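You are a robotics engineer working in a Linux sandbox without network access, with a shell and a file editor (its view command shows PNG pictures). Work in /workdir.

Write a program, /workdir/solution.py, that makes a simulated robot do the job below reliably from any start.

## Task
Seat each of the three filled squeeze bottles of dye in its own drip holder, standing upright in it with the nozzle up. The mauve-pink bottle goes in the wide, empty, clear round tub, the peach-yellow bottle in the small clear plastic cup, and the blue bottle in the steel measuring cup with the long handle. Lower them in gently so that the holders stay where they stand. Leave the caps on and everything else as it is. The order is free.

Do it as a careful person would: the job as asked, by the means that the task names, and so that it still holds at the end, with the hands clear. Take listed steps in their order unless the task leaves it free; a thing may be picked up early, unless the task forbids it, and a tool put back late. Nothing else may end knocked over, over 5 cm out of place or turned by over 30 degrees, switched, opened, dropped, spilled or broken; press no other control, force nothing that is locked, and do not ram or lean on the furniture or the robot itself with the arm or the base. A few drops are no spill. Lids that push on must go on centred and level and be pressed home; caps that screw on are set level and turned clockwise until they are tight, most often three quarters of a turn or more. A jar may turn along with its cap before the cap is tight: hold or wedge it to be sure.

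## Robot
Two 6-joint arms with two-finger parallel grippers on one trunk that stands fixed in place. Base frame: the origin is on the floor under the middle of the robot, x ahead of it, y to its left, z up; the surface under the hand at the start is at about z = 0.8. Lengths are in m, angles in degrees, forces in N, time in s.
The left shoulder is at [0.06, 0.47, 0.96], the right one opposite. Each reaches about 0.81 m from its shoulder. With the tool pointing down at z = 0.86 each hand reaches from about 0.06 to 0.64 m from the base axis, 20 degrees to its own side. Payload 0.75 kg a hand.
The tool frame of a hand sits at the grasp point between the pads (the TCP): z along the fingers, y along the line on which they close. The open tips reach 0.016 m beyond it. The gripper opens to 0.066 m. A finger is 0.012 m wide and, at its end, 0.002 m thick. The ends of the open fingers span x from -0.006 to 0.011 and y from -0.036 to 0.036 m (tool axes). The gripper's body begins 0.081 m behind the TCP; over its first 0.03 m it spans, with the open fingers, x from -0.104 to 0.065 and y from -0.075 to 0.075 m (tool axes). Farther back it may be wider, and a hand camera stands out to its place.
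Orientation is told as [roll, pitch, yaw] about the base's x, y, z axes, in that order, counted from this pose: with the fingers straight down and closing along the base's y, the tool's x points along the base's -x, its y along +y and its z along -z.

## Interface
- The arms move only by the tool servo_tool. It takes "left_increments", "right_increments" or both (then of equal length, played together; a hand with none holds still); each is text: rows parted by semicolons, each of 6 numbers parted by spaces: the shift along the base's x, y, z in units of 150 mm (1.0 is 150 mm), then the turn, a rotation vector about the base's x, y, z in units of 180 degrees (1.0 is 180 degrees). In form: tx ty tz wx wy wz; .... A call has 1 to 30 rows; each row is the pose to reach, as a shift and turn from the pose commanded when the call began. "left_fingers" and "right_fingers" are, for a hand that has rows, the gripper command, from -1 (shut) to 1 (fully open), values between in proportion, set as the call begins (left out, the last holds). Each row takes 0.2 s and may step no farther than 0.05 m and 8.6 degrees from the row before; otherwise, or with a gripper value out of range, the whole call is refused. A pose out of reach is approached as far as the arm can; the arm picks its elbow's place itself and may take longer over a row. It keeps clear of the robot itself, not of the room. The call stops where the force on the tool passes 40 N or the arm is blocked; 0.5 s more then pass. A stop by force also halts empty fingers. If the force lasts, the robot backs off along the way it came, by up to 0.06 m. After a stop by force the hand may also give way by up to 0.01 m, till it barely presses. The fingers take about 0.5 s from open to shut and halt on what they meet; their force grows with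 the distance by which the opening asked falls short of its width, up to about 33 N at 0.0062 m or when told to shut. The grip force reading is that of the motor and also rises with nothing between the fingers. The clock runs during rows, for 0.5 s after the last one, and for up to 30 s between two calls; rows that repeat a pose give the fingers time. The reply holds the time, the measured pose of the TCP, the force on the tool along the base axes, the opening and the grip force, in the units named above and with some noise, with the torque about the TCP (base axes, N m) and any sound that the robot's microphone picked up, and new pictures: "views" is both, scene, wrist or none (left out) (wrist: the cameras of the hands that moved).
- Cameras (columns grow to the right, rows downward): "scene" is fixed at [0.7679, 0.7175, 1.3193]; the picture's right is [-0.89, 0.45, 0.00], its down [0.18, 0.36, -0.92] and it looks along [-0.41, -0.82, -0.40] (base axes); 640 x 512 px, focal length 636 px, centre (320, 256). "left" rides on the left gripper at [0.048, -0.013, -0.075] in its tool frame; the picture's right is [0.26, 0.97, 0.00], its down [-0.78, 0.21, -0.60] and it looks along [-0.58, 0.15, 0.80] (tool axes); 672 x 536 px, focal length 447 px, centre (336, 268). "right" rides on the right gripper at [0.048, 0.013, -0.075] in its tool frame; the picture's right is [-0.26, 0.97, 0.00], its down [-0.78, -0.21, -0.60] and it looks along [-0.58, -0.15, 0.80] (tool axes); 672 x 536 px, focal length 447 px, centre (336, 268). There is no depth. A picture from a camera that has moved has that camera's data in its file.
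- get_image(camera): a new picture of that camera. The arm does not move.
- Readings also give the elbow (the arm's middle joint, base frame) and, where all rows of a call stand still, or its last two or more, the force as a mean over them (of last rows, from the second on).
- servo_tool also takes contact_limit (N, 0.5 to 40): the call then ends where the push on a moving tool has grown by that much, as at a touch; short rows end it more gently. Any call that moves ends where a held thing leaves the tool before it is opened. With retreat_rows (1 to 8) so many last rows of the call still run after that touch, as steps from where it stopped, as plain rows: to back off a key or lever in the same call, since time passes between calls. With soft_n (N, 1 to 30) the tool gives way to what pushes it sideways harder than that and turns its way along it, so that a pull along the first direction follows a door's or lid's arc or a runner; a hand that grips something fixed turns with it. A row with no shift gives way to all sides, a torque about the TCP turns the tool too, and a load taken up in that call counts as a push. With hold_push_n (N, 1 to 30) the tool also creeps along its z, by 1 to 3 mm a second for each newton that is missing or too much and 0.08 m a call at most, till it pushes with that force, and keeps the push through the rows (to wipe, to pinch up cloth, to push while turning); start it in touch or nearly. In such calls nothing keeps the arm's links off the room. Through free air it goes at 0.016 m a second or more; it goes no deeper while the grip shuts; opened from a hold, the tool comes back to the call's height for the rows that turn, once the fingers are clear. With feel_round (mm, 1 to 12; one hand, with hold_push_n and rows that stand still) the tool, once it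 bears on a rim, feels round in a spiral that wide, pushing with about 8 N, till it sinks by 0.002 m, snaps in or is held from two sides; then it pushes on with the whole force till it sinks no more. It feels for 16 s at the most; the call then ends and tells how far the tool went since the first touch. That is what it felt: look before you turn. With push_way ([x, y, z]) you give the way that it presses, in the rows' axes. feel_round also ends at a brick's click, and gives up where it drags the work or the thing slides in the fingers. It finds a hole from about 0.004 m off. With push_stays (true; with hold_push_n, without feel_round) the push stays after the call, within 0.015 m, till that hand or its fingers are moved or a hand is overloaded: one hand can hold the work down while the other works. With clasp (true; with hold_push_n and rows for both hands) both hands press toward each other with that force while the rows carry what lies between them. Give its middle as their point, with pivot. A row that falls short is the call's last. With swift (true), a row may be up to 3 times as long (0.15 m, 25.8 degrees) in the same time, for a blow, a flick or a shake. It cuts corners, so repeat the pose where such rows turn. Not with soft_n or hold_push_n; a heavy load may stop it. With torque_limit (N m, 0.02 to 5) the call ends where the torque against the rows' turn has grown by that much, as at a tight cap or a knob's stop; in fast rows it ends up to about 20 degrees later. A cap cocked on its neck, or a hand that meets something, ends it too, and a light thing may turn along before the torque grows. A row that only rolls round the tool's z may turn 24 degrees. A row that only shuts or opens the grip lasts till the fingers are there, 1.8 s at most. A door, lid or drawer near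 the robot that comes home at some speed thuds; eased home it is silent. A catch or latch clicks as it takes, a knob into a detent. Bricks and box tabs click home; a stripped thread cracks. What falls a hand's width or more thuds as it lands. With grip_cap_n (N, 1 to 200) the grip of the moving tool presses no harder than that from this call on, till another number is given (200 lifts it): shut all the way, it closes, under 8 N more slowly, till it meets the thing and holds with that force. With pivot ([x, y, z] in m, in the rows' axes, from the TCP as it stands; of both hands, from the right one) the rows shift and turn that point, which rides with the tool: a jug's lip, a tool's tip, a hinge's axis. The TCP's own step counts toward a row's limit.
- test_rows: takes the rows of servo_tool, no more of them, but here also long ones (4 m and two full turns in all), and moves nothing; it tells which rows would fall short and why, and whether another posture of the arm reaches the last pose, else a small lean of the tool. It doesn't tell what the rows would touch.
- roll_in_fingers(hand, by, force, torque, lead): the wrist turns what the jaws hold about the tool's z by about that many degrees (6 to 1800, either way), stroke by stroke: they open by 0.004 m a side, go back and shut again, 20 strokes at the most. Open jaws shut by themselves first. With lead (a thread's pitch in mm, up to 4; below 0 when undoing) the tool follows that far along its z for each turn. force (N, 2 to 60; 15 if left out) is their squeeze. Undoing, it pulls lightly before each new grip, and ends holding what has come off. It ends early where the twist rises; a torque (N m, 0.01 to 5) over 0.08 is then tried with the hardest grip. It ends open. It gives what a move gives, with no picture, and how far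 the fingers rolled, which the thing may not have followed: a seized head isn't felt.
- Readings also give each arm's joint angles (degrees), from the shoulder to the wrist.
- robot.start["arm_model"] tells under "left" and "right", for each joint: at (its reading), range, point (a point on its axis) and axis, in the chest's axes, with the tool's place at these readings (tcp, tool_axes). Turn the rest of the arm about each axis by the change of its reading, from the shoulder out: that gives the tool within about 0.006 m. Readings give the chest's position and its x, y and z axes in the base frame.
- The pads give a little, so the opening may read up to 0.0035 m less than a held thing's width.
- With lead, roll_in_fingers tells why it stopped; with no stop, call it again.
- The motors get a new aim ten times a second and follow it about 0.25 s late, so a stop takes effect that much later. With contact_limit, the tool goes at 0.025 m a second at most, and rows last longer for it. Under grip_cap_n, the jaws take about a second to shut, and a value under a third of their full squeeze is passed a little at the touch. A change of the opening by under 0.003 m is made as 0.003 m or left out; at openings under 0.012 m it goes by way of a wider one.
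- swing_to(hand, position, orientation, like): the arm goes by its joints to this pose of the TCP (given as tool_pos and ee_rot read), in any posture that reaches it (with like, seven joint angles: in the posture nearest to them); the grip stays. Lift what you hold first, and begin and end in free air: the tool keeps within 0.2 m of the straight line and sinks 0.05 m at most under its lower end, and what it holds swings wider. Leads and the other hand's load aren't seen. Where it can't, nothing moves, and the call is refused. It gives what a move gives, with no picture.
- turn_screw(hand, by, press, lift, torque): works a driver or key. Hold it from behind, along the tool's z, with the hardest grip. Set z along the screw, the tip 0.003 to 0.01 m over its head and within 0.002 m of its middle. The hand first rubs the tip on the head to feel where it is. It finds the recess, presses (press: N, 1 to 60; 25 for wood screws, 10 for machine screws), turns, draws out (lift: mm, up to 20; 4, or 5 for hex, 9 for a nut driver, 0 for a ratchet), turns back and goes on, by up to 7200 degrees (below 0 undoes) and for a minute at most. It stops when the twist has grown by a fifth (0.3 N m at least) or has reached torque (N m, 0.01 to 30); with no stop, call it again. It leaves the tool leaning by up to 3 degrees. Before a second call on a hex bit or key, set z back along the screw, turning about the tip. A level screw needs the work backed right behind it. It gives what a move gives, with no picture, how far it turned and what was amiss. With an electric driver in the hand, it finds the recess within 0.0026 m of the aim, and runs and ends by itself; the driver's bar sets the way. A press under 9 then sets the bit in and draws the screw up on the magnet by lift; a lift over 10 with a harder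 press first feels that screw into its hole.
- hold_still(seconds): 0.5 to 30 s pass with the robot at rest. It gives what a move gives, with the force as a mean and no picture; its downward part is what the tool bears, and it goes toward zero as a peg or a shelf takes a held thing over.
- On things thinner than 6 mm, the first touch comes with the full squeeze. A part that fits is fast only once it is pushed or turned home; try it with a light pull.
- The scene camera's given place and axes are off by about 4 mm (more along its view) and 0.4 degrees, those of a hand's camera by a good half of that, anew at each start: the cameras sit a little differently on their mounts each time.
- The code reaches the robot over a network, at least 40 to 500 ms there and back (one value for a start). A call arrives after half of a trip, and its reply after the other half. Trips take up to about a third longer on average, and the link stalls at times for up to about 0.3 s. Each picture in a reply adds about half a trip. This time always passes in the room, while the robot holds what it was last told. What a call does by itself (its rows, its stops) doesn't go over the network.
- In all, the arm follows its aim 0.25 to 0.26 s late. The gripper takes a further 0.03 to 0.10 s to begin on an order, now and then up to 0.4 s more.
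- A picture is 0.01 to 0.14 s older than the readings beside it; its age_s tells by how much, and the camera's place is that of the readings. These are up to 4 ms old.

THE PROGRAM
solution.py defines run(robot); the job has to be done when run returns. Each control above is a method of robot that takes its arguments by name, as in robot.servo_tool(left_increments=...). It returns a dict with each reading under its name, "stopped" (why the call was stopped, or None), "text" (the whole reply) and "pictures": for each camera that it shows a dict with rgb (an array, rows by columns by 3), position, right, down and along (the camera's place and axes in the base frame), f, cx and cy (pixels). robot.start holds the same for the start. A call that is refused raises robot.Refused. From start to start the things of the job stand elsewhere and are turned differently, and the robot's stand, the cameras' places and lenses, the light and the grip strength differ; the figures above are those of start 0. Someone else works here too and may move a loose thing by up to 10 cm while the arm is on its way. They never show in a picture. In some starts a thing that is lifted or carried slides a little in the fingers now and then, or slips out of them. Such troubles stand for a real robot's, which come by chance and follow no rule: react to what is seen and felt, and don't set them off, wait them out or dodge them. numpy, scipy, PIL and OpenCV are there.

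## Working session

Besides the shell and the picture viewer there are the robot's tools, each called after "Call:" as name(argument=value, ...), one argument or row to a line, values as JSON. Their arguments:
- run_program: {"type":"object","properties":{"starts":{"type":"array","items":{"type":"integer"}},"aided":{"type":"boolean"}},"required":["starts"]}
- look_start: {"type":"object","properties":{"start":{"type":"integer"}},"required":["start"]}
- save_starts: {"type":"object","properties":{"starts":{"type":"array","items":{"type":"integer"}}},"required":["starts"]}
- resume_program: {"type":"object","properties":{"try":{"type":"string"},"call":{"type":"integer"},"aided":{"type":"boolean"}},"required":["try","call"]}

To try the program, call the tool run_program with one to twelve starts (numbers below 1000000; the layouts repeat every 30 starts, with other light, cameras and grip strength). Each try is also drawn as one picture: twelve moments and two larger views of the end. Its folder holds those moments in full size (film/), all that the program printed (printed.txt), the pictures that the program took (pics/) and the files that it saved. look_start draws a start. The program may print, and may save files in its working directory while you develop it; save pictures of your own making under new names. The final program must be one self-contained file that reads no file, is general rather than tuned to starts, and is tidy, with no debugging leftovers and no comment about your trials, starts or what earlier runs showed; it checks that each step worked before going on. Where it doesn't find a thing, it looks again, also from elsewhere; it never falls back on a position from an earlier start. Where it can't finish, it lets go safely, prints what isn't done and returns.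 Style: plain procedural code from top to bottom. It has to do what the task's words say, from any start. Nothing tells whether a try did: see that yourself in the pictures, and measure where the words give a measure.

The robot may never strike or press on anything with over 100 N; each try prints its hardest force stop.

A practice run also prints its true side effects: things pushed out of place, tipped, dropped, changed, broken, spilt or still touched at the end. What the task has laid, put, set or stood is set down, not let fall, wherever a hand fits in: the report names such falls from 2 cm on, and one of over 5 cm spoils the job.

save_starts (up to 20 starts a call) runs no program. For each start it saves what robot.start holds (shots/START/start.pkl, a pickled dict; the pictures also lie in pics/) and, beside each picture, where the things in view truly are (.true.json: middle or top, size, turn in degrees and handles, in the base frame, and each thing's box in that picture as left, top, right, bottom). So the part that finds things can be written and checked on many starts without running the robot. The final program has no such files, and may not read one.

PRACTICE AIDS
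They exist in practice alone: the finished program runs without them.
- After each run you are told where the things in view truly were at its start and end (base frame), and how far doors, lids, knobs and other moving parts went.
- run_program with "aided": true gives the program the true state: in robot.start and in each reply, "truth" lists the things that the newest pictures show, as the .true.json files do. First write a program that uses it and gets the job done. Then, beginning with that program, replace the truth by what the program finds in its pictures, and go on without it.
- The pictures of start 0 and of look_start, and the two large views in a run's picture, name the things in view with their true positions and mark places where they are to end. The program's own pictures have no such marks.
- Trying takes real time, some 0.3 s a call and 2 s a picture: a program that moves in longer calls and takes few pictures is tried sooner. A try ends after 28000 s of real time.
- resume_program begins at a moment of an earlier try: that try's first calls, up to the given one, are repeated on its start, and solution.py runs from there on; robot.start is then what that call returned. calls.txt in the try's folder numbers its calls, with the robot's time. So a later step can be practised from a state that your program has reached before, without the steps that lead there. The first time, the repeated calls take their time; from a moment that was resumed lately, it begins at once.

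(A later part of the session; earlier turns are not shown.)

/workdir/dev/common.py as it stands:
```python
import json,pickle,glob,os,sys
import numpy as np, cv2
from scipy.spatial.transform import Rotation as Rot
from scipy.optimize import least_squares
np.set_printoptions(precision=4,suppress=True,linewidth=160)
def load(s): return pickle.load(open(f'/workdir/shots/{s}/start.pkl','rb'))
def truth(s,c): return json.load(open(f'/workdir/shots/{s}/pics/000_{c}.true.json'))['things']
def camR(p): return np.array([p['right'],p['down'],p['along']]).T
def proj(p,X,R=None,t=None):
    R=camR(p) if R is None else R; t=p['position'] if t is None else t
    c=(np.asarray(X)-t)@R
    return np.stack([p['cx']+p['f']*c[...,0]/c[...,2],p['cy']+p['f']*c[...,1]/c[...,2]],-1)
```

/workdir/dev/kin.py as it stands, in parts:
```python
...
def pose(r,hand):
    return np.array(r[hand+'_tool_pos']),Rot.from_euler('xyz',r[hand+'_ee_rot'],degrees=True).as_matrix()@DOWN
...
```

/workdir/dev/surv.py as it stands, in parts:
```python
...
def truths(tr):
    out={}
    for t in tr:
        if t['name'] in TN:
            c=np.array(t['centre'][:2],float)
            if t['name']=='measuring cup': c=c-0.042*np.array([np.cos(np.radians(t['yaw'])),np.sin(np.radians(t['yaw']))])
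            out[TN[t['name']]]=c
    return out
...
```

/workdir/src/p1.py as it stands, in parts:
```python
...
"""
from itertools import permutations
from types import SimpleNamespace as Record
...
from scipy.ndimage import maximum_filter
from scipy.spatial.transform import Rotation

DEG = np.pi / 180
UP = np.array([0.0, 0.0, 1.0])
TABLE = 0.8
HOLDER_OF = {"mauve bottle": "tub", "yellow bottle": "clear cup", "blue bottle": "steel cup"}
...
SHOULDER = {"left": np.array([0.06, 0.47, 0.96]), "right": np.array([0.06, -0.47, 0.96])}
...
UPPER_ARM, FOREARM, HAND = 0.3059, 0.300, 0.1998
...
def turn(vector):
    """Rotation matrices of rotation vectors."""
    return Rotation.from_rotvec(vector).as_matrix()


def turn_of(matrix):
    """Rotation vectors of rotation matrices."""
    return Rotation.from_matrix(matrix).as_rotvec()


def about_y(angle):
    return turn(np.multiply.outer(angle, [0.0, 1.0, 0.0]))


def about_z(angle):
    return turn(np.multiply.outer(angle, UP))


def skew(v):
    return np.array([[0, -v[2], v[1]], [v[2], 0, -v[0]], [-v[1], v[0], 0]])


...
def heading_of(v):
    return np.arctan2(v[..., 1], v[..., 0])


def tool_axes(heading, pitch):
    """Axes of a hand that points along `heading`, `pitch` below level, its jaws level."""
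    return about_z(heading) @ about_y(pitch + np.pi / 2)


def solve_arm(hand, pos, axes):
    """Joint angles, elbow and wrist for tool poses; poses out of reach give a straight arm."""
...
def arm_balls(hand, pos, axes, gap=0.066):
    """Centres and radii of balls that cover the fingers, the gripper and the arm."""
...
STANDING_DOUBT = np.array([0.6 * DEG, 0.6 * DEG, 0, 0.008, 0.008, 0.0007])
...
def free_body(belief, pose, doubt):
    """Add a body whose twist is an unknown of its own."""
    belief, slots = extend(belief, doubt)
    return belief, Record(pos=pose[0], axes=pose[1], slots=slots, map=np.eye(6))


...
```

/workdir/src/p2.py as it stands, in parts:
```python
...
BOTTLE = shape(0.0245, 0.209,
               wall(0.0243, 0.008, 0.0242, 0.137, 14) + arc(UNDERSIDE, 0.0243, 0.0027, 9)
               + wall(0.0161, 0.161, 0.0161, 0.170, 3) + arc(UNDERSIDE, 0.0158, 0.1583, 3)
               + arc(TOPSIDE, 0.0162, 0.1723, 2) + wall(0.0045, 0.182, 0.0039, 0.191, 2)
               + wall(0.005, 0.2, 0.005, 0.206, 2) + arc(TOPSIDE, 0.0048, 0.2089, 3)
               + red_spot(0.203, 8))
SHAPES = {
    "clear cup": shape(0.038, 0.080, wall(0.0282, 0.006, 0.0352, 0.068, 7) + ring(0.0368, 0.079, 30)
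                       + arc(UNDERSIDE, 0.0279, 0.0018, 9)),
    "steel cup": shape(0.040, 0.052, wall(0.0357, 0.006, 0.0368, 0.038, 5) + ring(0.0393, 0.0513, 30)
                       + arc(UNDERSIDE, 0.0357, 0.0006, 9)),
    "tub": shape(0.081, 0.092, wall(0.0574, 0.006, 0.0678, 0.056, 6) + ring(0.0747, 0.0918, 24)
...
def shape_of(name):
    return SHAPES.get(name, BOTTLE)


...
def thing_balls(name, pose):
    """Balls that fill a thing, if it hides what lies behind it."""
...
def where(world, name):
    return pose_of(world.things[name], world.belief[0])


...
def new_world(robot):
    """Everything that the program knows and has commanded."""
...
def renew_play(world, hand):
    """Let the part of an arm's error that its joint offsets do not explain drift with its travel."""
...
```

View /workdir/view/surv17.png

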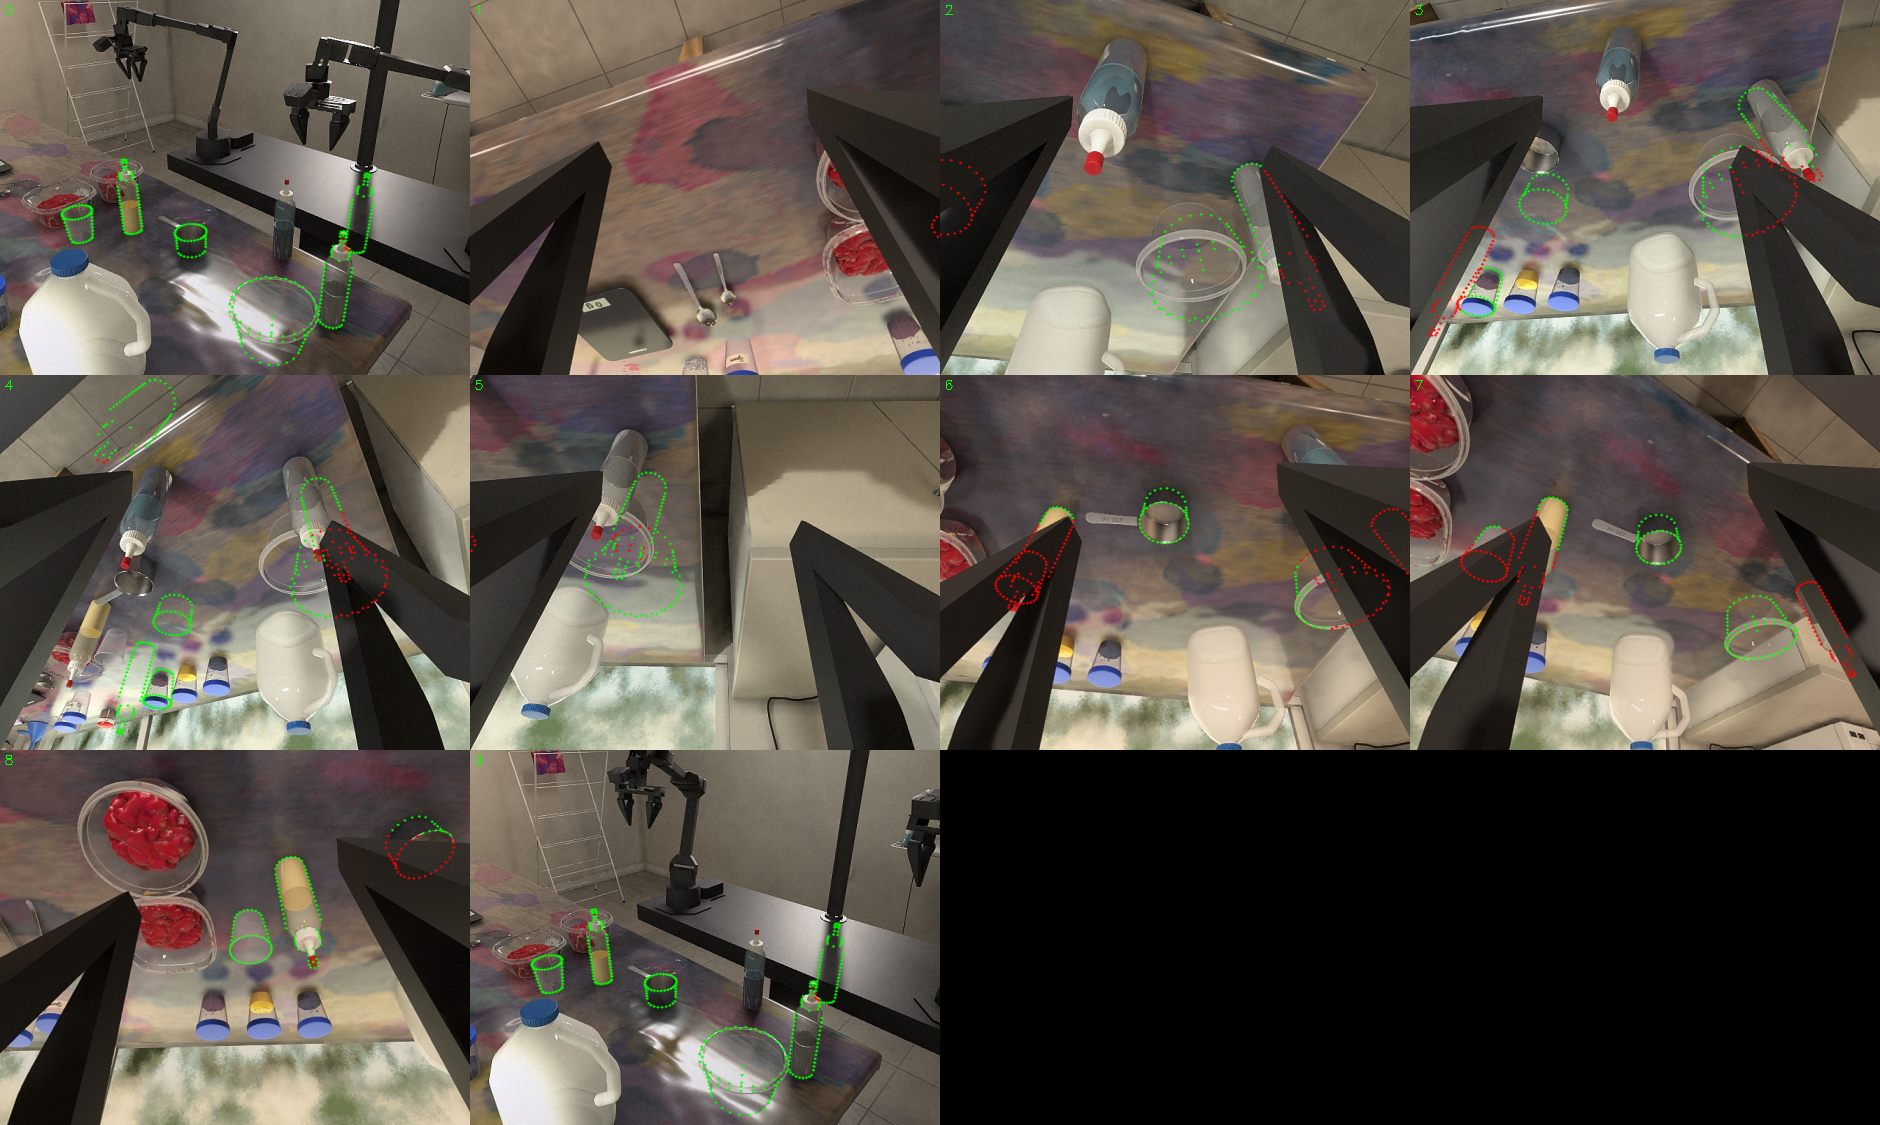

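```bash
cd /workdir/dev && cat > t10.py <<'EOF'
from surv import *
st=load(0)
for h in ('left','right'):
    print(h,[ (j['at'],j['range']) for j in st['arm_model'][h]['joints']] if 'joints' in st['arm_model'][h] else st['arm_model'][h])
    w=new_world(Record(start=st)); print(np.round(solve_arm(h,*w.hands[h].reading)[0]/DEG,1), st[h+'_joint angles'])
print(st['text'])
LOG=pickle.load(open('/workdir/runs/004_start0/log.pkl','rb'))
print(LOG[1][0].keys()); print(LOG[1][0]['text'])
for h in ('left','right'):
    print(np.array([ (solve_arm(h,*new_world(Record(start=load(s))).hands[h].reading)[0]/DEG).round().tolist()+list(load(s)[h+'_tool_pos']) for s in range(0,20,3)]))
EOF
python3 t10.py; cat ../runs/004_start0/calls.txt | head -8 | cut -c1-200
```

```text
left {'at': [49.92, 6.8, 0.0, 71.39, -0.05, 102.43, 49.8], 'range': [[-175.0, 175.0], [-104.0, 70.0], [0.0, 0.0], [2.0, 178.0], [-175.0, 175.0], [-105.0, 126.0], [-175.0, 175.0]], 'point': [[0.06, 0.47, -0.048], [0.06, 0.47, 0.0], [0.06, 0.47, 0.0], [0.1209, 0.3976, 0.2908], [0.247, 0.2478, 0.3318], [0.31, 0.1729, 0.3523], [0.3093, 0.1738, 0.2475]], 'axis': [[0.0, 0.0, -1.0], [0.7652, 0.6438, 0.0], [0.0, 0.0, 0.0], [0.7652, 0.6438, 0.0], [-0.6302, 0.749, -0.2047], [0.765, 0.644, 0.0009], [0.0062, -0.0088, 0.9999]], 'slides': [False, False, False, False, False, False, False], 'tcp': [0.3088, 0.1747, 0.1525], 'tool_axes': [[-1.0, 0.0011, 0.0054], [0.0012, 1.0, 0.0088], [-0.0054, 0.0088, -0.9999]]}
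[-50.    6.7  71.5   0.1 102.4 -49.8] [49.9, 6.8, 0.0, 71.4, -0.1, 102.4, 49.8]
right {'at': [60.71, 22.87, 0.0, 46.29, 0.07, 111.44, 60.54], 'range': [[-175.0, 175.0], [-104.0, 70.0], [0.0, 0.0], [2.0, 178.0], [-175.0, 175.0], [-105.0, 126.0], [-175.0, 175.0]], 'point': [[0.06, -0.47, -0.0481], [0.06, -0.47, 0.0], [0.06, -0.47, 0.0], [0.1439, -0.3205, 0.2533], [0.2353, -0.1574, 0.3244], [0.2811, -0.0759, 0.36], [0.2804, -0.0768, 0.2552]], 'axis': [[0.0, 0.0, 1.0], [-0.8721, 0.4892, 0.0], [0.0, 0.0, 0.0], [-0.8721, 0.4892, 0.0], [0.4573, 0.8151, 0.3556], [-0.8724, 0.4889, 0.0012], [-0.0062, -0.0086, -0.9999]], 'slides': [False, False, False, False, False, False, False], 'tcp': [0.2799, -0.0776, 0.1602], 'tool_axes': [[-1.0, -0.0027, 0.0054], [-0.0027, 1.0, -0.0086], [-0.0054, -0.0086, -0.9999]]}
[ 60.7  22.8  46.4   0.  111.4  60.5] [60.7, 22.9, 0.0, 46.3, 0.1, 111.4, 60.5]
clock: 0.0
left_tool_pos: [0.3087, 0.1746, 1.1124]
left_ee_rot: [0.5, 0.3, -0.1]
left_force: [0.3, -0.3, 0.4]
left_wrist_torque: [0.01, 0.03, -0.03]
left_finger_gap: 0.066
left_finger_force: 0.1
left_joint angles: [49.9, 6.8, 0.0, 71.4, -0.1, 102.4, 49.8]
left_elbow: [0.121, 0.3981, 1.2509]
right_tool_pos: [0.2799, -0.0774, 1.1201]
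right_ee_rot: [-0.5, 0.3, 0.2]
right_force: [-0.4, 0.0, -0.3]
right_wrist_torque: [-0.01, 0.02, -0.03]
right_finger_gap: 0.066
right_finger_force: 0.2
right_joint angles: [60.7, 22.9, 0.0, 46.3, 0.1, 111.4, 60.5]
right_elbow: [0.1439, -0.32, 1.213]
chest position: [-0.0001, 0.0001, 0.96]
chest axes: [[1.0, 0.0, 0.0], [0.0, 1.0, 0.0], [0.0, 0.0, 1.0]]
dict_keys(['stopped', 'text', 'clock', 'left_tool_pos', 'left_ee_rot', 'left_force', 'left_mean force', 'left_wrist_torque', 'left_finger_gap', 'left_finger_force', 'left_joint angles', 'left_elbow', 'right_tool_pos', 'right_ee_rot', 'right_force', 'right_mean force', 'right_wrist_torque', 'right_finger_gap', 'right_finger_force', 'right_joint angles', 'right_elbow', 'chest position', 'chest axes', 'truth', 'pictures'])
clock: 9.0
left_tool_pos: [0.2489, 0.1199, 1.2022]
left_ee_rot: [-0.6, -5.4, -26.7]
left_force: [-8.3, 17.8, -19.8]
left_mean force: [-8.63, 18.24, -19.73]
left_wrist_torque: [-0.32, -0.21, -0.04]
left_finger_gap: 0.066
left_finger_force: 0.1
left_joint angles: [63.0, 14.1, 0.0, 42.6, -3.1, 118.6, 34.7]
left_elbow: [0.119, 0.3531, 1.2359]
right_tool_pos: [0.3099, -0.4282, 1.1825]
right_ee_rot: [1.1, -9.0, 9.8]
right_force: [5.0, 1.3, 0.0]
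right_mean force: [5.52, 1.85, -0.47]
right_wrist_torque: [-0.06, -0.28, -0.06]
right_finger_gap: 0.066
right_finger_force: 0.0
right_joint angles: [8.5, -21.3, 0.0, 88.0, 1.4, 104.3, -1.0]
right_elbow: [0.0069, -0.4779, 1.2611]
chest position: [-0.0001, 0.0001, 0.96]
chest axes: [[1.0, 0.0, 0.0], [0.0, 1.0, 0.0], [0.0, 0.0, 1.0]]
[[-50.       7.      72.       0.     102.     -50.       0.3087   0.1746   1.1124]
 [-50.       7.      76.       0.      98.     -50.       0.3099   0.172    1.0881]
 [-50.       7.      76.       0.      98.     -50.       0.3104   0.1716   1.0889]
 [-61.      19.      59.      -0.     103.     -61.       0.2785   0.0837   1.0874]
 [-62.      30.      41.       0.     110.     -62.       0.2872   0.0441   1.0866]
 [-61.      21.      55.       0.     104.     -61.       0.2813   0.0729   1.088 ]
 [-39.       2.      82.       0.      96.     -39.       0.3432   0.2393   1.0882]]
[[ 61.      23.      46.       0.     111.      61.       0.2799  -0.0774   1.1201]
 [ 60.       9.      73.      -0.      99.      60.       0.2628  -0.1224   1.0881]
 [ 60.      16.      63.       0.     102.      60.       0.2746  -0.0932   1.0883]
 [ 39.       2.      82.      -0.      96.      39.       0.344   -0.2386   1.0884]
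 [ 28.       4.      80.      -0.      97.      28.       0.3917  -0.2931   1.0885]
 [ 50.       9.      73.      -0.      99.      50.       0.3162  -0.1599   1.0881]
 [ 61.      20.      57.       0.     104.      61.       0.2794  -0.0778   1.0872]]
1 2.2 s servo_tool
2 5.1 s servo_tool
3 7.8 s servo_tool
4 9.0 s hold_still
5 9.2 s get_image
6 11.2 s servo_tool
7 12.4 s hold_still
8 12.6 s get_image
```

```bash
cd /workdir && cat > src/p3.py <<'EOF'
# ---------------------------------------------------------------- planning

GRIP_HEIGHT = 0.118  # of the grasp point above a bottle's bottom
CARRY_HEIGHT = 0.125  # of a carried bottle's bottom above the table
STANDOFF = 0.10
PITCHES = np.arange(45, 19, -5) * DEG  # any steeper, and the nozzle would meet the gripper's body
JOINT_LOW = np.array([-165, -98, 27, -160, 10, -165]) * DEG
JOINT_HIGH = np.array([165, 67, 160, 160, 123, 165]) * DEG
JOINT_COMFORT = np.array([20, 8, 25, 60, 22, 30]) * DEG
LEAST_GAP, GOOD_GAP = 0.006, 0.045
NO_BALLS = np.zeros((0, 3)), np.zeros(0)


def compose(outer, inner):
    return outer[0] + outer[1] @ inner[0], outer[1] @ inner[1]


def inverse(pose):
    return -pose[0] @ pose[1], pose[1].T


def raised(pose, height):
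    return pose[0] + height * UP, pose[1]


def backed(pose, distance):
    return pose[0] - distance * pose[1][..., 2], pose[1]


def between(start, goal, shares):
    """Poses along the straight way from one pose to another."""
    shares = np.asarray(shares)[:, None]
    return start[0] + shares * (goal[0] - start[0]), turn(shares * turn_of(goal[1] @ start[1].T)) @ start[1]


def length(start, goal):
    """Distance between two poses; a turn counts as the arc that the wrist makes."""
    return np.hypot(np.linalg.norm(goal[0] - start[0]), HAND * np.linalg.norm(turn_of(goal[1] @ start[1].T)))


def sweep(poses, step=0.015):
    """Closely spaced poses along a chain of poses."""
    legs = [between(a, b, np.linspace(0, 1, int(length(a, b) / step) + 2)) for a, b in zip(poses, poses[1:])]
    return tuple(np.concatenate(parts) for parts in zip(*legs))


def standing_places(world):
    """Where the things are that no hand holds."""
    held = [arm.holds for arm in world.hands.values()]
    return {name: where(world, name)[0] for name in world.things if name not in held}


def room_for(world, places, balls=NO_BALLS, load=None):
    """What an arm has to keep clear of, and the pose in its hand of a bottle that it carries.

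    Things are upright posts.  Unlisted things within the work area are no higher than a tub;
    beyond it they may be as high as a jug.
    """
    posts = [(*foot[:2], radius, TABLE + height) for name, foot in places.items() for radius, height in (
        [(0.025, 0.172), (0.008, 0.212)] if shape_of(name) is BOTTLE else [(SHAPES[name].radius, SHAPES[name].height)])]
    known = all(name in world.things for name in HOLDER_OF)
    far = max([where(world, name)[0][0] for name in world.things], default=0.6) + 0.10
    return Record(posts=np.array(posts).reshape(-1, 4), balls=balls, load=load, far=far,
                  floor=TABLE + (0.075 if known else 0.21))


def loaded_balls(hand, pos, axes, load):
    """Balls that cover an arm and the bottle in its hand."""
    centres, radii = arm_balls(hand, pos, axes)
    if load is None:
        return centres, radii
    inside, sizes = thing_balls("bottle", load)
    return np.concatenate([centres, pos[..., None, :] + inside @ np.swapaxes(axes, -1, -2)], -2), np.r_[radii, sizes]


def clearance(hand, pos, axes, room):
    """Least distance of an arm and its load from everything in the room."""
    centres, radii = loaded_balls(hand, pos, axes, room.load)
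    x, y, z = (centres[..., i, None] for i in range(3))
    aside = np.hypot(x - room.posts[:, 0], y - room.posts[:, 1]) - room.posts[:, 2]
    aside, above = np.concatenate([aside, room.far - x], -1), z - np.r_[room.posts[:, 3], TABLE + 0.27]
    from_posts = np.where(np.minimum(aside, above) > 0, np.hypot(aside, above), np.maximum(aside, above))
    gaps = np.minimum(from_posts.min(-1), z[..., 0] - room.floor)
    if len(room.balls[1]):
        apart = cdist(centres.reshape(-1, 3), room.balls[0]) - room.balls[1]
        gaps = np.minimum(gaps, apart.min(1).reshape(gaps.shape) - 0.025)
    return (gaps - radii).min(-1)


def strain(world, hand, pos, axes, room):
    """How near poses come to joint limits and obstacles (0 at ease, 1 at the limit), and their joints."""
    errors = world.belief[0][world.hands[hand].errors]
    joints = solve_arm(hand, pos - axes @ errors[9:], axes)[0] - errors[:6]
    by_joints = 1 - np.minimum(joints - JOINT_LOW, JOINT_HIGH - joints) / JOINT_COMFORT
    by_gap = (GOOD_GAP - clearance(hand, pos, axes, room)) / (GOOD_GAP - LEAST_GAP)
    both = np.maximum(np.concatenate([by_joints, by_gap[..., None]], -1), 0)
    return both.max(-1), (both ** 2) @ np.r_[np.full(6, 0.5), 1.5], joints


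def way_cost(world, hand, pos, axes, room, allowed=1.0):
    """Cost of ways through closely spaced poses; infinite where they cannot be taken."""
    worst, costs, joints = strain(world, hand, pos, axes, room)
    steps = np.abs(np.diff(joints, axis=-2)).max(-1)
    cost = 0.5 * costs.max(-1) + 0.5 * costs.mean(-1) + 0.15 * steps.sum(-1)
    return np.where((worst.max(-1) > allowed) | (steps.max(-1) > 30 * DEG), np.inf, cost)


def route(world, hand, start, goal, room):
    """Cost and poses of the cheapest way to a goal: straight, or over one or two poses between."""
    allowed = max(1.0, *(strain(world, hand, *end, room)[0] + 0.05 for end in (start, goal)))

    def rated(*vias):
        poses = [start, *vias, goal]
        cost = way_cost(world, hand, *sweep(poses), room, allowed) + 0.05 * len(vias)
        return cost + sum(map(length, poses, poses[1:])), poses[1:]

    def detour(share):
        pos, axes = (a[0] for a in between(start, goal, [share]))
        shift = world.random.normal(size=3) * world.random.choice([0.04, 0.08, 0.14])
        shift[2] = abs(shift[2]) if room.load is None or world.random.random() < 0.3 else 0.0
        dip = world.random.uniform(0, 0.5) * (room.load is None)
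        return pos + shift, about_z(world.random.normal() * 0.3) @ turn(dip * axes[:, 1]) @ axes

    ways = [rated()]
    for height in (0.06, 0.12, 0.2):
        level = min(start[0][2], goal[0][2]) + height
        above = [raised(end, level - end[0][2]) for end in (start, goal) if end[0][2] < level - 0.02]
        ways.append(rated(*above))
    for tried in range(400):
        if tried in (0, 60) and min(cost for cost, _ in ways) < length(start, goal) + (2.5 if tried else 0.7):
            break
        shares = world.random.uniform(0.2, 0.8, 1) if tried % 2 else world.random.uniform(0, 0.4, 2) + [0, 0.6]
        ways.append(rated(*map(detour, shares)))
    return min(ways, key=lambda way: way[0])


def stances(world, hand, hold, foot, room):
    """Costs and poses, cheapest first, in which a hand can take or leave a bottle standing at `foot`.

    `hold` is the hand's pose relative to the bottle.
    """
    swerves = np.arange(-80, 81, 8) * DEG
    spins = about_z(heading_of(foot - SHOULDER[hand]) - heading_of(hold[1][:, 2]) + swerves)
    pos, axes = foot + spins @ hold[0], spins @ hold[1]
    way = [backed((pos, axes), d)[0] for d in np.linspace(STANDOFF, 0, 6)]
    way += [pos + h * UP for h in np.linspace(0.02, CARRY_HEIGHT, 6)]
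    costs = way_cost(world, hand, np.stack(way, 1), np.stack([axes] * len(way), 1), room) + 0.1 * np.abs(swerves)
    return [(costs[i], (pos[i], axes[i])) for i in np.argsort(costs) if np.isfinite(costs[i])]


def transfers(world, bottle, target, places):
    """Ways to take a bottle and stand it at a target, cheapest first, not yet checked for the carry."""
    room = room_for(world, {name: foot for name, foot in places.items() if name != bottle})
    found = []
    for hand in SHOULDER:
        for pitch in PITCHES:
            hold = GRIP_HEIGHT * UP, tool_axes(0.0, pitch)
            for take_cost, take in stances(world, hand, hold, places[bottle], room)[:8:2]:
                for leave_cost, leave in stances(world, hand, hold, target, room)[:8:2]:
                    twist = np.ptp([solve_arm(hand, *pose)[0][3] for pose in (take, leave)])
                    found.append(Record(bottle=bottle, hand=hand, take=take, leave=leave, load=inverse(hold),
                                        cost=take_cost + leave_cost + 0.3 * twist + 0.5 * (PITCHES[0] - pitch)))
    return sorted(found, key=lambda plan: plan.cost)


def with_carry(world, plans, places):
    """The best of several transfers, counting its carry; None if none can be carried out."""
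    done = []
    for plan in plans[:24]:
        room = room_for(world, {name: foot for name, foot in places.items() if name != plan.bottle}, load=plan.load)
        cost, plan.carry = route(world, plan.hand, raised(plan.take, CARRY_HEIGHT), raised(plan.leave, CARRY_HEIGHT), room)
        if np.isfinite(cost):
            done.append((plan.cost + cost, plan))
        if len(done) == 3:
            break
    return min(done, key=lambda pair: pair[0])[1] if done else None


def next_transfer(world, waiting):
    """The first transfer of the order in which the bottles are least in each other's way."""
    places = standing_places(world)

    @cache
    def options(bottle, seated):
        after = {**places, **{name: places[HOLDER_OF[name]] for name in seated}}
        return transfers(world, bottle, places[HOLDER_OF[bottle]], after)

    def order_cost(order):
        steps = [options(bottle, frozenset(order[:i])) for i, bottle in enumerate(order)]
        return sum(plans[0].cost if plans else 100 - i for i, plans in enumerate(steps))

    orders = sorted(permutations(waiting), key=order_cost)
    for bottle in dict.fromkeys(order[0] for order in orders):
        plan = with_carry(world, options(bottle, frozenset()), places)
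        if plan:
            return plan
    return None
EOF
sed -i 's/^from itertools import permutations/from functools import cache\nfrom itertools import permutations/; s/^from scipy.spatial.transform import Rotation/from scipy.spatial.distance import cdist\nfrom scipy.spatial.transform import Rotation/; /^JOINT_SIGNS/d' src/p1.py
python3 --version
cat > dev/plan_t.py <<'EOF'
from surv import *
exec(open('/workdir/src/p3.py').read())
import surv
def layout(s):
    LOG=pickle.load(open(f'/workdir/runs/{"004" if s<10 else "005"}_start{s}/log.pkl','rb')); T={}
    for r,p in LOG: T.update(truths(r['truth']))
    return T
if not os.path.exists('/workdir/dev/layouts.pkl'): pickle.dump([layout(s) for s in range(20)],open('/workdir/dev/layouts.pkl','wb'))
L=pickle.load(open('/workdir/dev/layouts.pkl','rb'))
def setup(T):
    w=new_world(Record(start=load(0)))
    for h in SHOULDER: renew_play(w,h)
    for n,c in T.items():
        if n!='other tub': w.belief,w.things[n]=free_body(w.belief,(np.r_[c,0.8],np.eye(3)),STANDING_DOUBT)
    return w
if __name__=='__main__':
  for s in map(int,sys.argv[1:]):
    w=setup(L[s]); waiting=list(HOLDER_OF); t0=time.time(); print('layout',s)
    while waiting:
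        p=next_transfer(w,waiting)
        if not p: print('  NO PLAN',waiting); break
        places=standing_places(w); del places[p.bottle]; room=room_for(w,places)
        d=lambda q:'hd %4.0f j %s gap %.3f'%(heading_of(q[1][:,2])/DEG,np.round(solve_arm(p.hand,*q)[0][2:5]/DEG).astype(int),clearance(p.hand,*sweep([backed(q,.1),q,raised(q,.125)]),room).min())
        cs=sweep([raised(p.take,CARRY_HEIGHT)]+p.carry)
        print('  %-6s %-5s pitch %2.0f cost %.1f | %s | %s | vias %d gap %.3f top %.2f'%(p.bottle[:6],p.hand,-np.arcsin(p.take[1][2,2])/DEG,p.cost,d(p.take),d(p.leave),len(p.carry)-1,clearance(p.hand,*cs,room_for(w,places,load=p.load)).min(),cs[0][:,2].max()))
        waiting.remove(p.bottle); w.things[p.bottle]=w.things[HOLDER_OF[p.bottle]]
    print('  t %.1f'%(time.time()-t0))
EOF
cd dev && python3 plan_t.py 0 1 2 12 15 19
```

```text
Python 3.13.15
layout 0Traceback (most recent call last):
  File "/workdir/dev/plan_t.py", line 20, in <module>
    p=next_transfer(w,waiting)
  File "<string>", line 192, in next_transfer
  File "<string>", line 189, in order_cost
  File "<string>", line 186, in options
  File "<string>", line 158, in transfers
  File "<string>", line 147, in stances
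  File "<string>", line 102, in way_cost
  File "<string>", line 93, in strain
  File "<string>", line 80, in solve_arm
  File "<string>", line 51, in about_z
  File "<string>", line 38, in turn
  File "scipy/spatial/transform/_rotation.pyx", line 1280, in scipy.spatial.transform._rotation.Rotation.from_rotvec
ValueError: Expected `rot_vec` to have shape (3,) or (N, 3), got (21, 12, 3)
```

```bash
cd /workdir && python3 - <<'EOF'
s=open('src/p1.py').read()
old=s[s.index('def about_y'):s.index('def skew')]
new='''def about(axis, angle):
    """Rotation matrices of angles about one axis."""
    angle, cross = np.asarray(angle)[..., None, None], skew(axis)
    return np.eye(3) + np.sin(angle) * cross + (1 - np.cos(angle)) * (cross @ cross)


def about_y(angle):
    return about([0.0, 1.0, 0.0], angle)


def about_z(angle):
    return about(UP, angle)


'''
open('src/p1.py','w').write(s.replace(old,new))
EOF
cd dev && (python3 plan_t.py 0 1 2 3 4 5 6 7 8 9 > /tmp/a.txt & python3 plan_t.py 10 11 12 13 14 15 16 17 18 19 > /tmp/b.txt; wait; cat /tmp/a.txt /tmp/b.txt)
```

```text
layout 0
  blue b right pitch 35 cost 1.0 | hd   31 j [ 54 -56  50] gap 0.029 | hd   22 j [ 50 -36  29] gap 0.029 | vias 1 gap 0.033 top 1.04
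  mauve  left  pitch 45 cost 1.2 | hd -103 j [108 -55  55] gap 0.028 | hd  -65 j [ 88 -52  44] gap 0.011 | vias 0 gap 0.023 top 1.04
  yellow right pitch 45 cost 0.8 | hd    8 j [107 -57  49] gap 0.028 | hd  -10 j [ 98 -55  35] gap 0.023 | vias 0 gap 0.035 top 1.04
  t 4.3
layout 1
  blue b right pitch 45 cost 0.7 | hd   89 j [66 41 43] gap 0.028 | hd   87 j [85 51 45] gap 0.028 | vias 0 gap 0.040 top 1.04
  mauve  left  pitch 45 cost 1.2 | hd  -69 j [ 99 -55  35] gap 0.028 | hd  -51 j [106 -58  34] gap 0.011 | vias 0 gap 0.023 top 1.04
  yellow right pitch 45 cost 0.8 | hd  -31 j [127 -57  55] gap 0.028 | hd  -12 j [ 97 -55  43] gap 0.023 | vias 0 gap 0.035 top 1.04
  t 3.1
layout 2
  yellow right pitch 45 cost 0.8 | hd  113 j [102  54  56] gap 0.028 | hd   62 j [86 51 45] gap 0.023 | vias 0 gap 0.035 top 1.04
  blue b left  pitch 40 cost 0.9 | hd   21 j [87 51 79] gap 0.028 | hd  -23 j [59 32 30] gap 0.028 | vias 0 gap 0.033 top 1.04
  mauve  left  pitch 45 cost 1.2 | hd    6 j [113  56  55] gap 0.028 | hd    0 j [91 51 37] gap 0.011 | vias 0 gap 0.023 top 1.04
  t 3.9
layout 3
  yellow right pitch 45 cost 0.8 | hd   92 j [117  57  55] gap 0.028 | hd   56 j [91 51 37] gap 0.023 | vias 0 gap 0.035 top 1.04
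  mauve  left  pitch 45 cost 1.2 | hd   43 j [125  50  67] gap 0.028 | hd   16 j [86 49 38] gap 0.011 | vias 0 gap 0.023 top 1.04
  blue b left  pitch 35 cost 0.9 | hd  -10 j [83 65 53] gap 0.029 | hd  -24 j [58 40 27] gap 0.029 | vias 0 gap 0.040 top 1.04
  t 2.6
layout 4
  mauve  left  pitch 40 cost 1.2 | hd  -15 j [109  65  50] gap 0.028 | hd    1 j [97 65 35] gap 0.011 | vias 0 gap 0.023 top 1.04
  yellow right pitch 45 cost 0.8 | hd  -29 j [131 -61  49] gap 0.028 | hd  -19 j [110 -60  34] gap 0.023 | vias 0 gap 0.035 top 1.04
  blue b right pitch 45 cost 0.7 | hd    9 j [112 -59  48] gap 0.028 | hd    2 j [ 97 -54  36] gap 0.028 | vias 0 gap 0.040 top 1.04
  t 3.5
layout 5
  blue b right pitch 40 cost 0.8 | hd   51 j [ 59 -32  31] gap 0.028 | hd   16 j [ 80 -52  30] gap 0.028 | vias 0 gap 0.040 top 1.04
  mauve  left  pitch 45 cost 1.2 | hd  -66 j [115 -59  48] gap 0.028 | hd  -74 j [ 89 -52  44] gap 0.011 | vias 0 gap 0.023 top 1.04
  yellow right pitch 45 cost 0.8 | hd   -8 j [134 -61  49] gap 0.028 | hd   10 j [113 -61  34] gap 0.023 | vias 0 gap 0.035 top 1.04
  t 2.3
layout 6
  mauve  left  pitch 40 cost 1.2 | hd   18 j [127  63  58] gap 0.028 | hd   12 j [88 60 36] gap 0.011 | vias 0 gap 0.023 top 1.04
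  yellow right pitch 45 cost 0.8 | hd   -7 j [ 99 -55  50] gap 0.028 | hd  -12 j [ 96 -53  36] gap 0.023 | vias 0 gap 0.035 top 1.04
  blue b right pitch 35 cost 0.9 | hd   41 j [ 56 -23  22] gap 0.029 | hd   25 j [ 54 -22  23] gap 0.029 | vias 0 gap 0.040 top 1.04
  t 3.1
layout 7
  mauve  left  pitch 45 cost 1.2 | hd    8 j [99 55 50] gap 0.028 | hd   -0 j [77 46 40] gap 0.011 | vias 0 gap 0.023 top 1.04
  yellow right pitch 45 cost 0.8 | hd   63 j [111  58  48] gap 0.028 | hd   51 j [91 51 37] gap 0.023 | vias 0 gap 0.035 top 1.04
  blue b right pitch 45 cost 0.6 | hd    6 j [ 90 -53  51] gap 0.028 | hd    6 j [ 89 -51  37] gap 0.028 | vias 0 gap 0.040 top 1.04
  t 2.5
layout 8
  mauve  left  pitch 35 cost 1.2 | hd   28 j [107  68  59] gap 0.029 | hd   -7 j [82 67 37] gap 0.012 | vias 0 gap 0.023 top 1.04
  blue b right pitch 40 cost 0.8 | hd  -20 j [108 -58  64] gap 0.028 | hd   -0 j [ 61 -47  43] gap 0.028 | vias 0 gap 0.040 top 1.04
  yellow right pitch 45 cost 0.8 | hd  -24 j [125 -61  48] gap 0.028 | hd  -15 j [ 97 -54  36] gap 0.023 | vias 0 gap 0.035 top 1.04
  t 3.0
layout 9
  mauve  left  pitch 45 cost 1.2 | hd   23 j [123  57  55] gap 0.028 | hd   -3 j [101  57  42] gap 0.011 | vias 0 gap 0.023 top 1.04
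  yellow right pitch 45 cost 0.8 | hd    1 j [119 -63  41] gap 0.028 | hd  -18 j [124 -64  41] gap 0.023 | vias 0 gap 0.035 top 1.04
  blue b right pitch 45 cost 0.7 | hd    6 j [ 89 -53  51] gap 0.028 | hd   -0 j [ 75 -45  41] gap 0.028 | vias 0 gap 0.040 top 1.04
  t 2.7
layout 10
  mauve  left  pitch 45 cost 1.2 | hd  -78 j [106 -57  49] gap 0.028 | hd  -69 j [ 77 -45  40] gap 0.011 | vias 0 gap 0.023 top 1.04
  blue b right pitch 45 cost 0.6 | hd   84 j [91 47 30] gap 0.028 | hd   65 j [76 45 41] gap 0.028 | vias 0 gap 0.040 top 1.04
  yellow right pitch 45 cost 0.8 | hd  -15 j [136 -61  50] gap 0.028 | hd  -14 j [104 -57  35] gap 0.023 | vias 0 gap 0.035 top 1.04
  t 3.4
layout 11
  mauve  left  pitch 45 cost 1.2 | hd   17 j [127  57  55] gap 0.028 | hd    8 j [91 51 37] gap 0.011 | vias 0 gap 0.023 top 1.04
  yellow right pitch 40 cost 0.8 | hd  -28 j [126 -59  64] gap 0.028 | hd  -18 j [ 84 -59  45] gap 0.023 | vias 0 gap 0.035 top 1.04
  blue b right pitch 45 cost 0.6 | hd   27 j [ 76 -45  41] gap 0.028 | hd   19 j [ 96 -50  29] gap 0.028 | vias 0 gap 0.040 top 1.04
  t 3.4
layout 12
  mauve  left  pitch 35 cost 1.3 | hd  -88 j [ 90 -68  52] gap 0.029 | hd  -53 j [ 64 -53  32] gap 0.012 | vias 0 gap 0.023 top 1.04
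  yellow right pitch 40 cost 0.9 | hd  -30 j [116 -63  57] gap 0.028 | hd  -18 j [ 75 -53  39] gap 0.023 | vias 0 gap 0.035 top 1.04
  blue b right pitch 30 cost 1.1 | hd   -1 j [ 69 -70  47] gap 0.024 | hd    9 j [ 51 -47  25] gap 0.024 | vias 0 gap 0.040 top 1.04
  t 3.1
layout 13
  mauve  left  pitch 45 cost 1.2 | hd  -90 j [120 -57  55] gap 0.028 | hd  -67 j [ 72 -44  42] gap 0.011 | vias 0 gap 0.023 top 1.04
  yellow right pitch 45 cost 0.8 | hd    3 j [133 -61  49] gap 0.028 | hd   -1 j [105 -58  34] gap 0.023 | vias 0 gap 0.035 top 1.04
  blue b right pitch 40 cost 0.7 | hd   37 j [ 76 -54  39] gap 0.028 | hd  -15 j [ 90 -56  66] gap 0.028 | vias 0 gap 0.040 top 1.04
  t 3.1
layout 14
  mauve  left  pitch 45 cost 1.2 | hd   25 j [110  56  55] gap 0.028 | hd   19 j [83 50 46] gap 0.011 | vias 0 gap 0.023 top 1.04
  yellow right pitch 45 cost 0.8 | hd  -13 j [116 -62  41] gap 0.028 | hd  -10 j [101 -56  35] gap 0.023 | vias 0 gap 0.035 top 1.04
  blue b right pitch 45 cost 0.7 | hd   11 j [ 99 -55  50] gap 0.028 | hd    3 j [ 97 -55  43] gap 0.028 | vias 0 gap 0.040 top 1.04
  t 3.3
layout 15
  mauve  left  pitch 45 cost 1.2 | hd  -93 j [104 -56  49] gap 0.028 | hd  -69 j [ 73 -44  42] gap 0.011 | vias 0 gap 0.023 top 1.04
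  yellow right pitch 45 cost 0.8 | hd  -17 j [115 -59  48] gap 0.028 | hd  -24 j [ 90 -52  44] gap 0.023 | vias 0 gap 0.035 top 1.04
  blue b right pitch 45 cost 0.6 | hd   32 j [ 81 -42  33] gap 0.028 | hd    8 j [ 80 -41  33] gap 0.028 | vias 0 gap 0.040 top 1.04
  t 2.7
layout 16
  yellow right pitch 45 cost 0.8 | hd  -21 j [118 -57  55] gap 0.028 | hd  -14 j [ 99 -56  43] gap 0.023 | vias 0 gap 0.035 top 1.04
  mauve  left  pitch 45 cost 1.3 | hd   46 j [138  47  69] gap 0.028 | hd   37 j [97 54 57] gap 0.011 | vias 0 gap 0.023 top 1.04
  blue b right pitch 45 cost 0.6 | hd   38 j [ 91 -47  30] gap 0.028 | hd   22 j [ 83 -43  32] gap 0.028 | vias 0 gap 0.040 top 1.04
  t 3.4
layout 17
  mauve  left  pitch 45 cost 1.2 | hd   14 j [120  63  41] gap 0.028 | hd    7 j [90 51 37] gap 0.011 | vias 0 gap 0.023 top 1.04
  yellow right pitch 45 cost 0.8 | hd  -28 j [ 99 -55  50] gap 0.028 | hd  -21 j [ 81 -47  39] gap 0.023 | vias 0 gap 0.035 top 1.04
  blue b right pitch 45 cost 0.7 | hd   94 j [78 46 40] gap 0.028 | hd   72 j [94 53 36] gap 0.028 | vias 0 gap 0.040 top 1.04
  t 2.6
layout 18
  yellow right pitch 40 cost 0.9 | hd    1 j [107 -65  50] gap 0.028 | hd   -3 j [ 62 -48  42] gap 0.023 | vias 0 gap 0.035 top 1.04
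  blue b right pitch 45 cost 0.6 | hd   74 j [70 16 27] gap 0.028 | hd   55 j [71 16 27] gap 0.028 | vias 0 gap 0.040 top 1.04
  mauve  left  pitch 45 cost 1.2 | hd   18 j [119  57  55] gap 0.028 | hd   25 j [97 55 43] gap 0.011 | vias 0 gap 0.023 top 1.04
  t 3.8
layout 19
  mauve  left  pitch 45 cost 1.2 | hd   52 j [130  49  67] gap 0.028 | hd    8 j [79 49 47] gap 0.011 | vias 0 gap 0.023 top 1.04
  blue b right pitch 45 cost 0.7 | hd   99 j [74 49 54] gap 0.028 | hd   96 j [79 50 60] gap 0.028 | vias 0 gap 0.040 top 1.04
  yellow right pitch 30 cost 1.0 | hd  116 j [119  62  75] gap 0.024 | hd   52 j [54 58 32] gap 0.024 | vias 0 gap 0.021 top 1.04
  t 2.8
```

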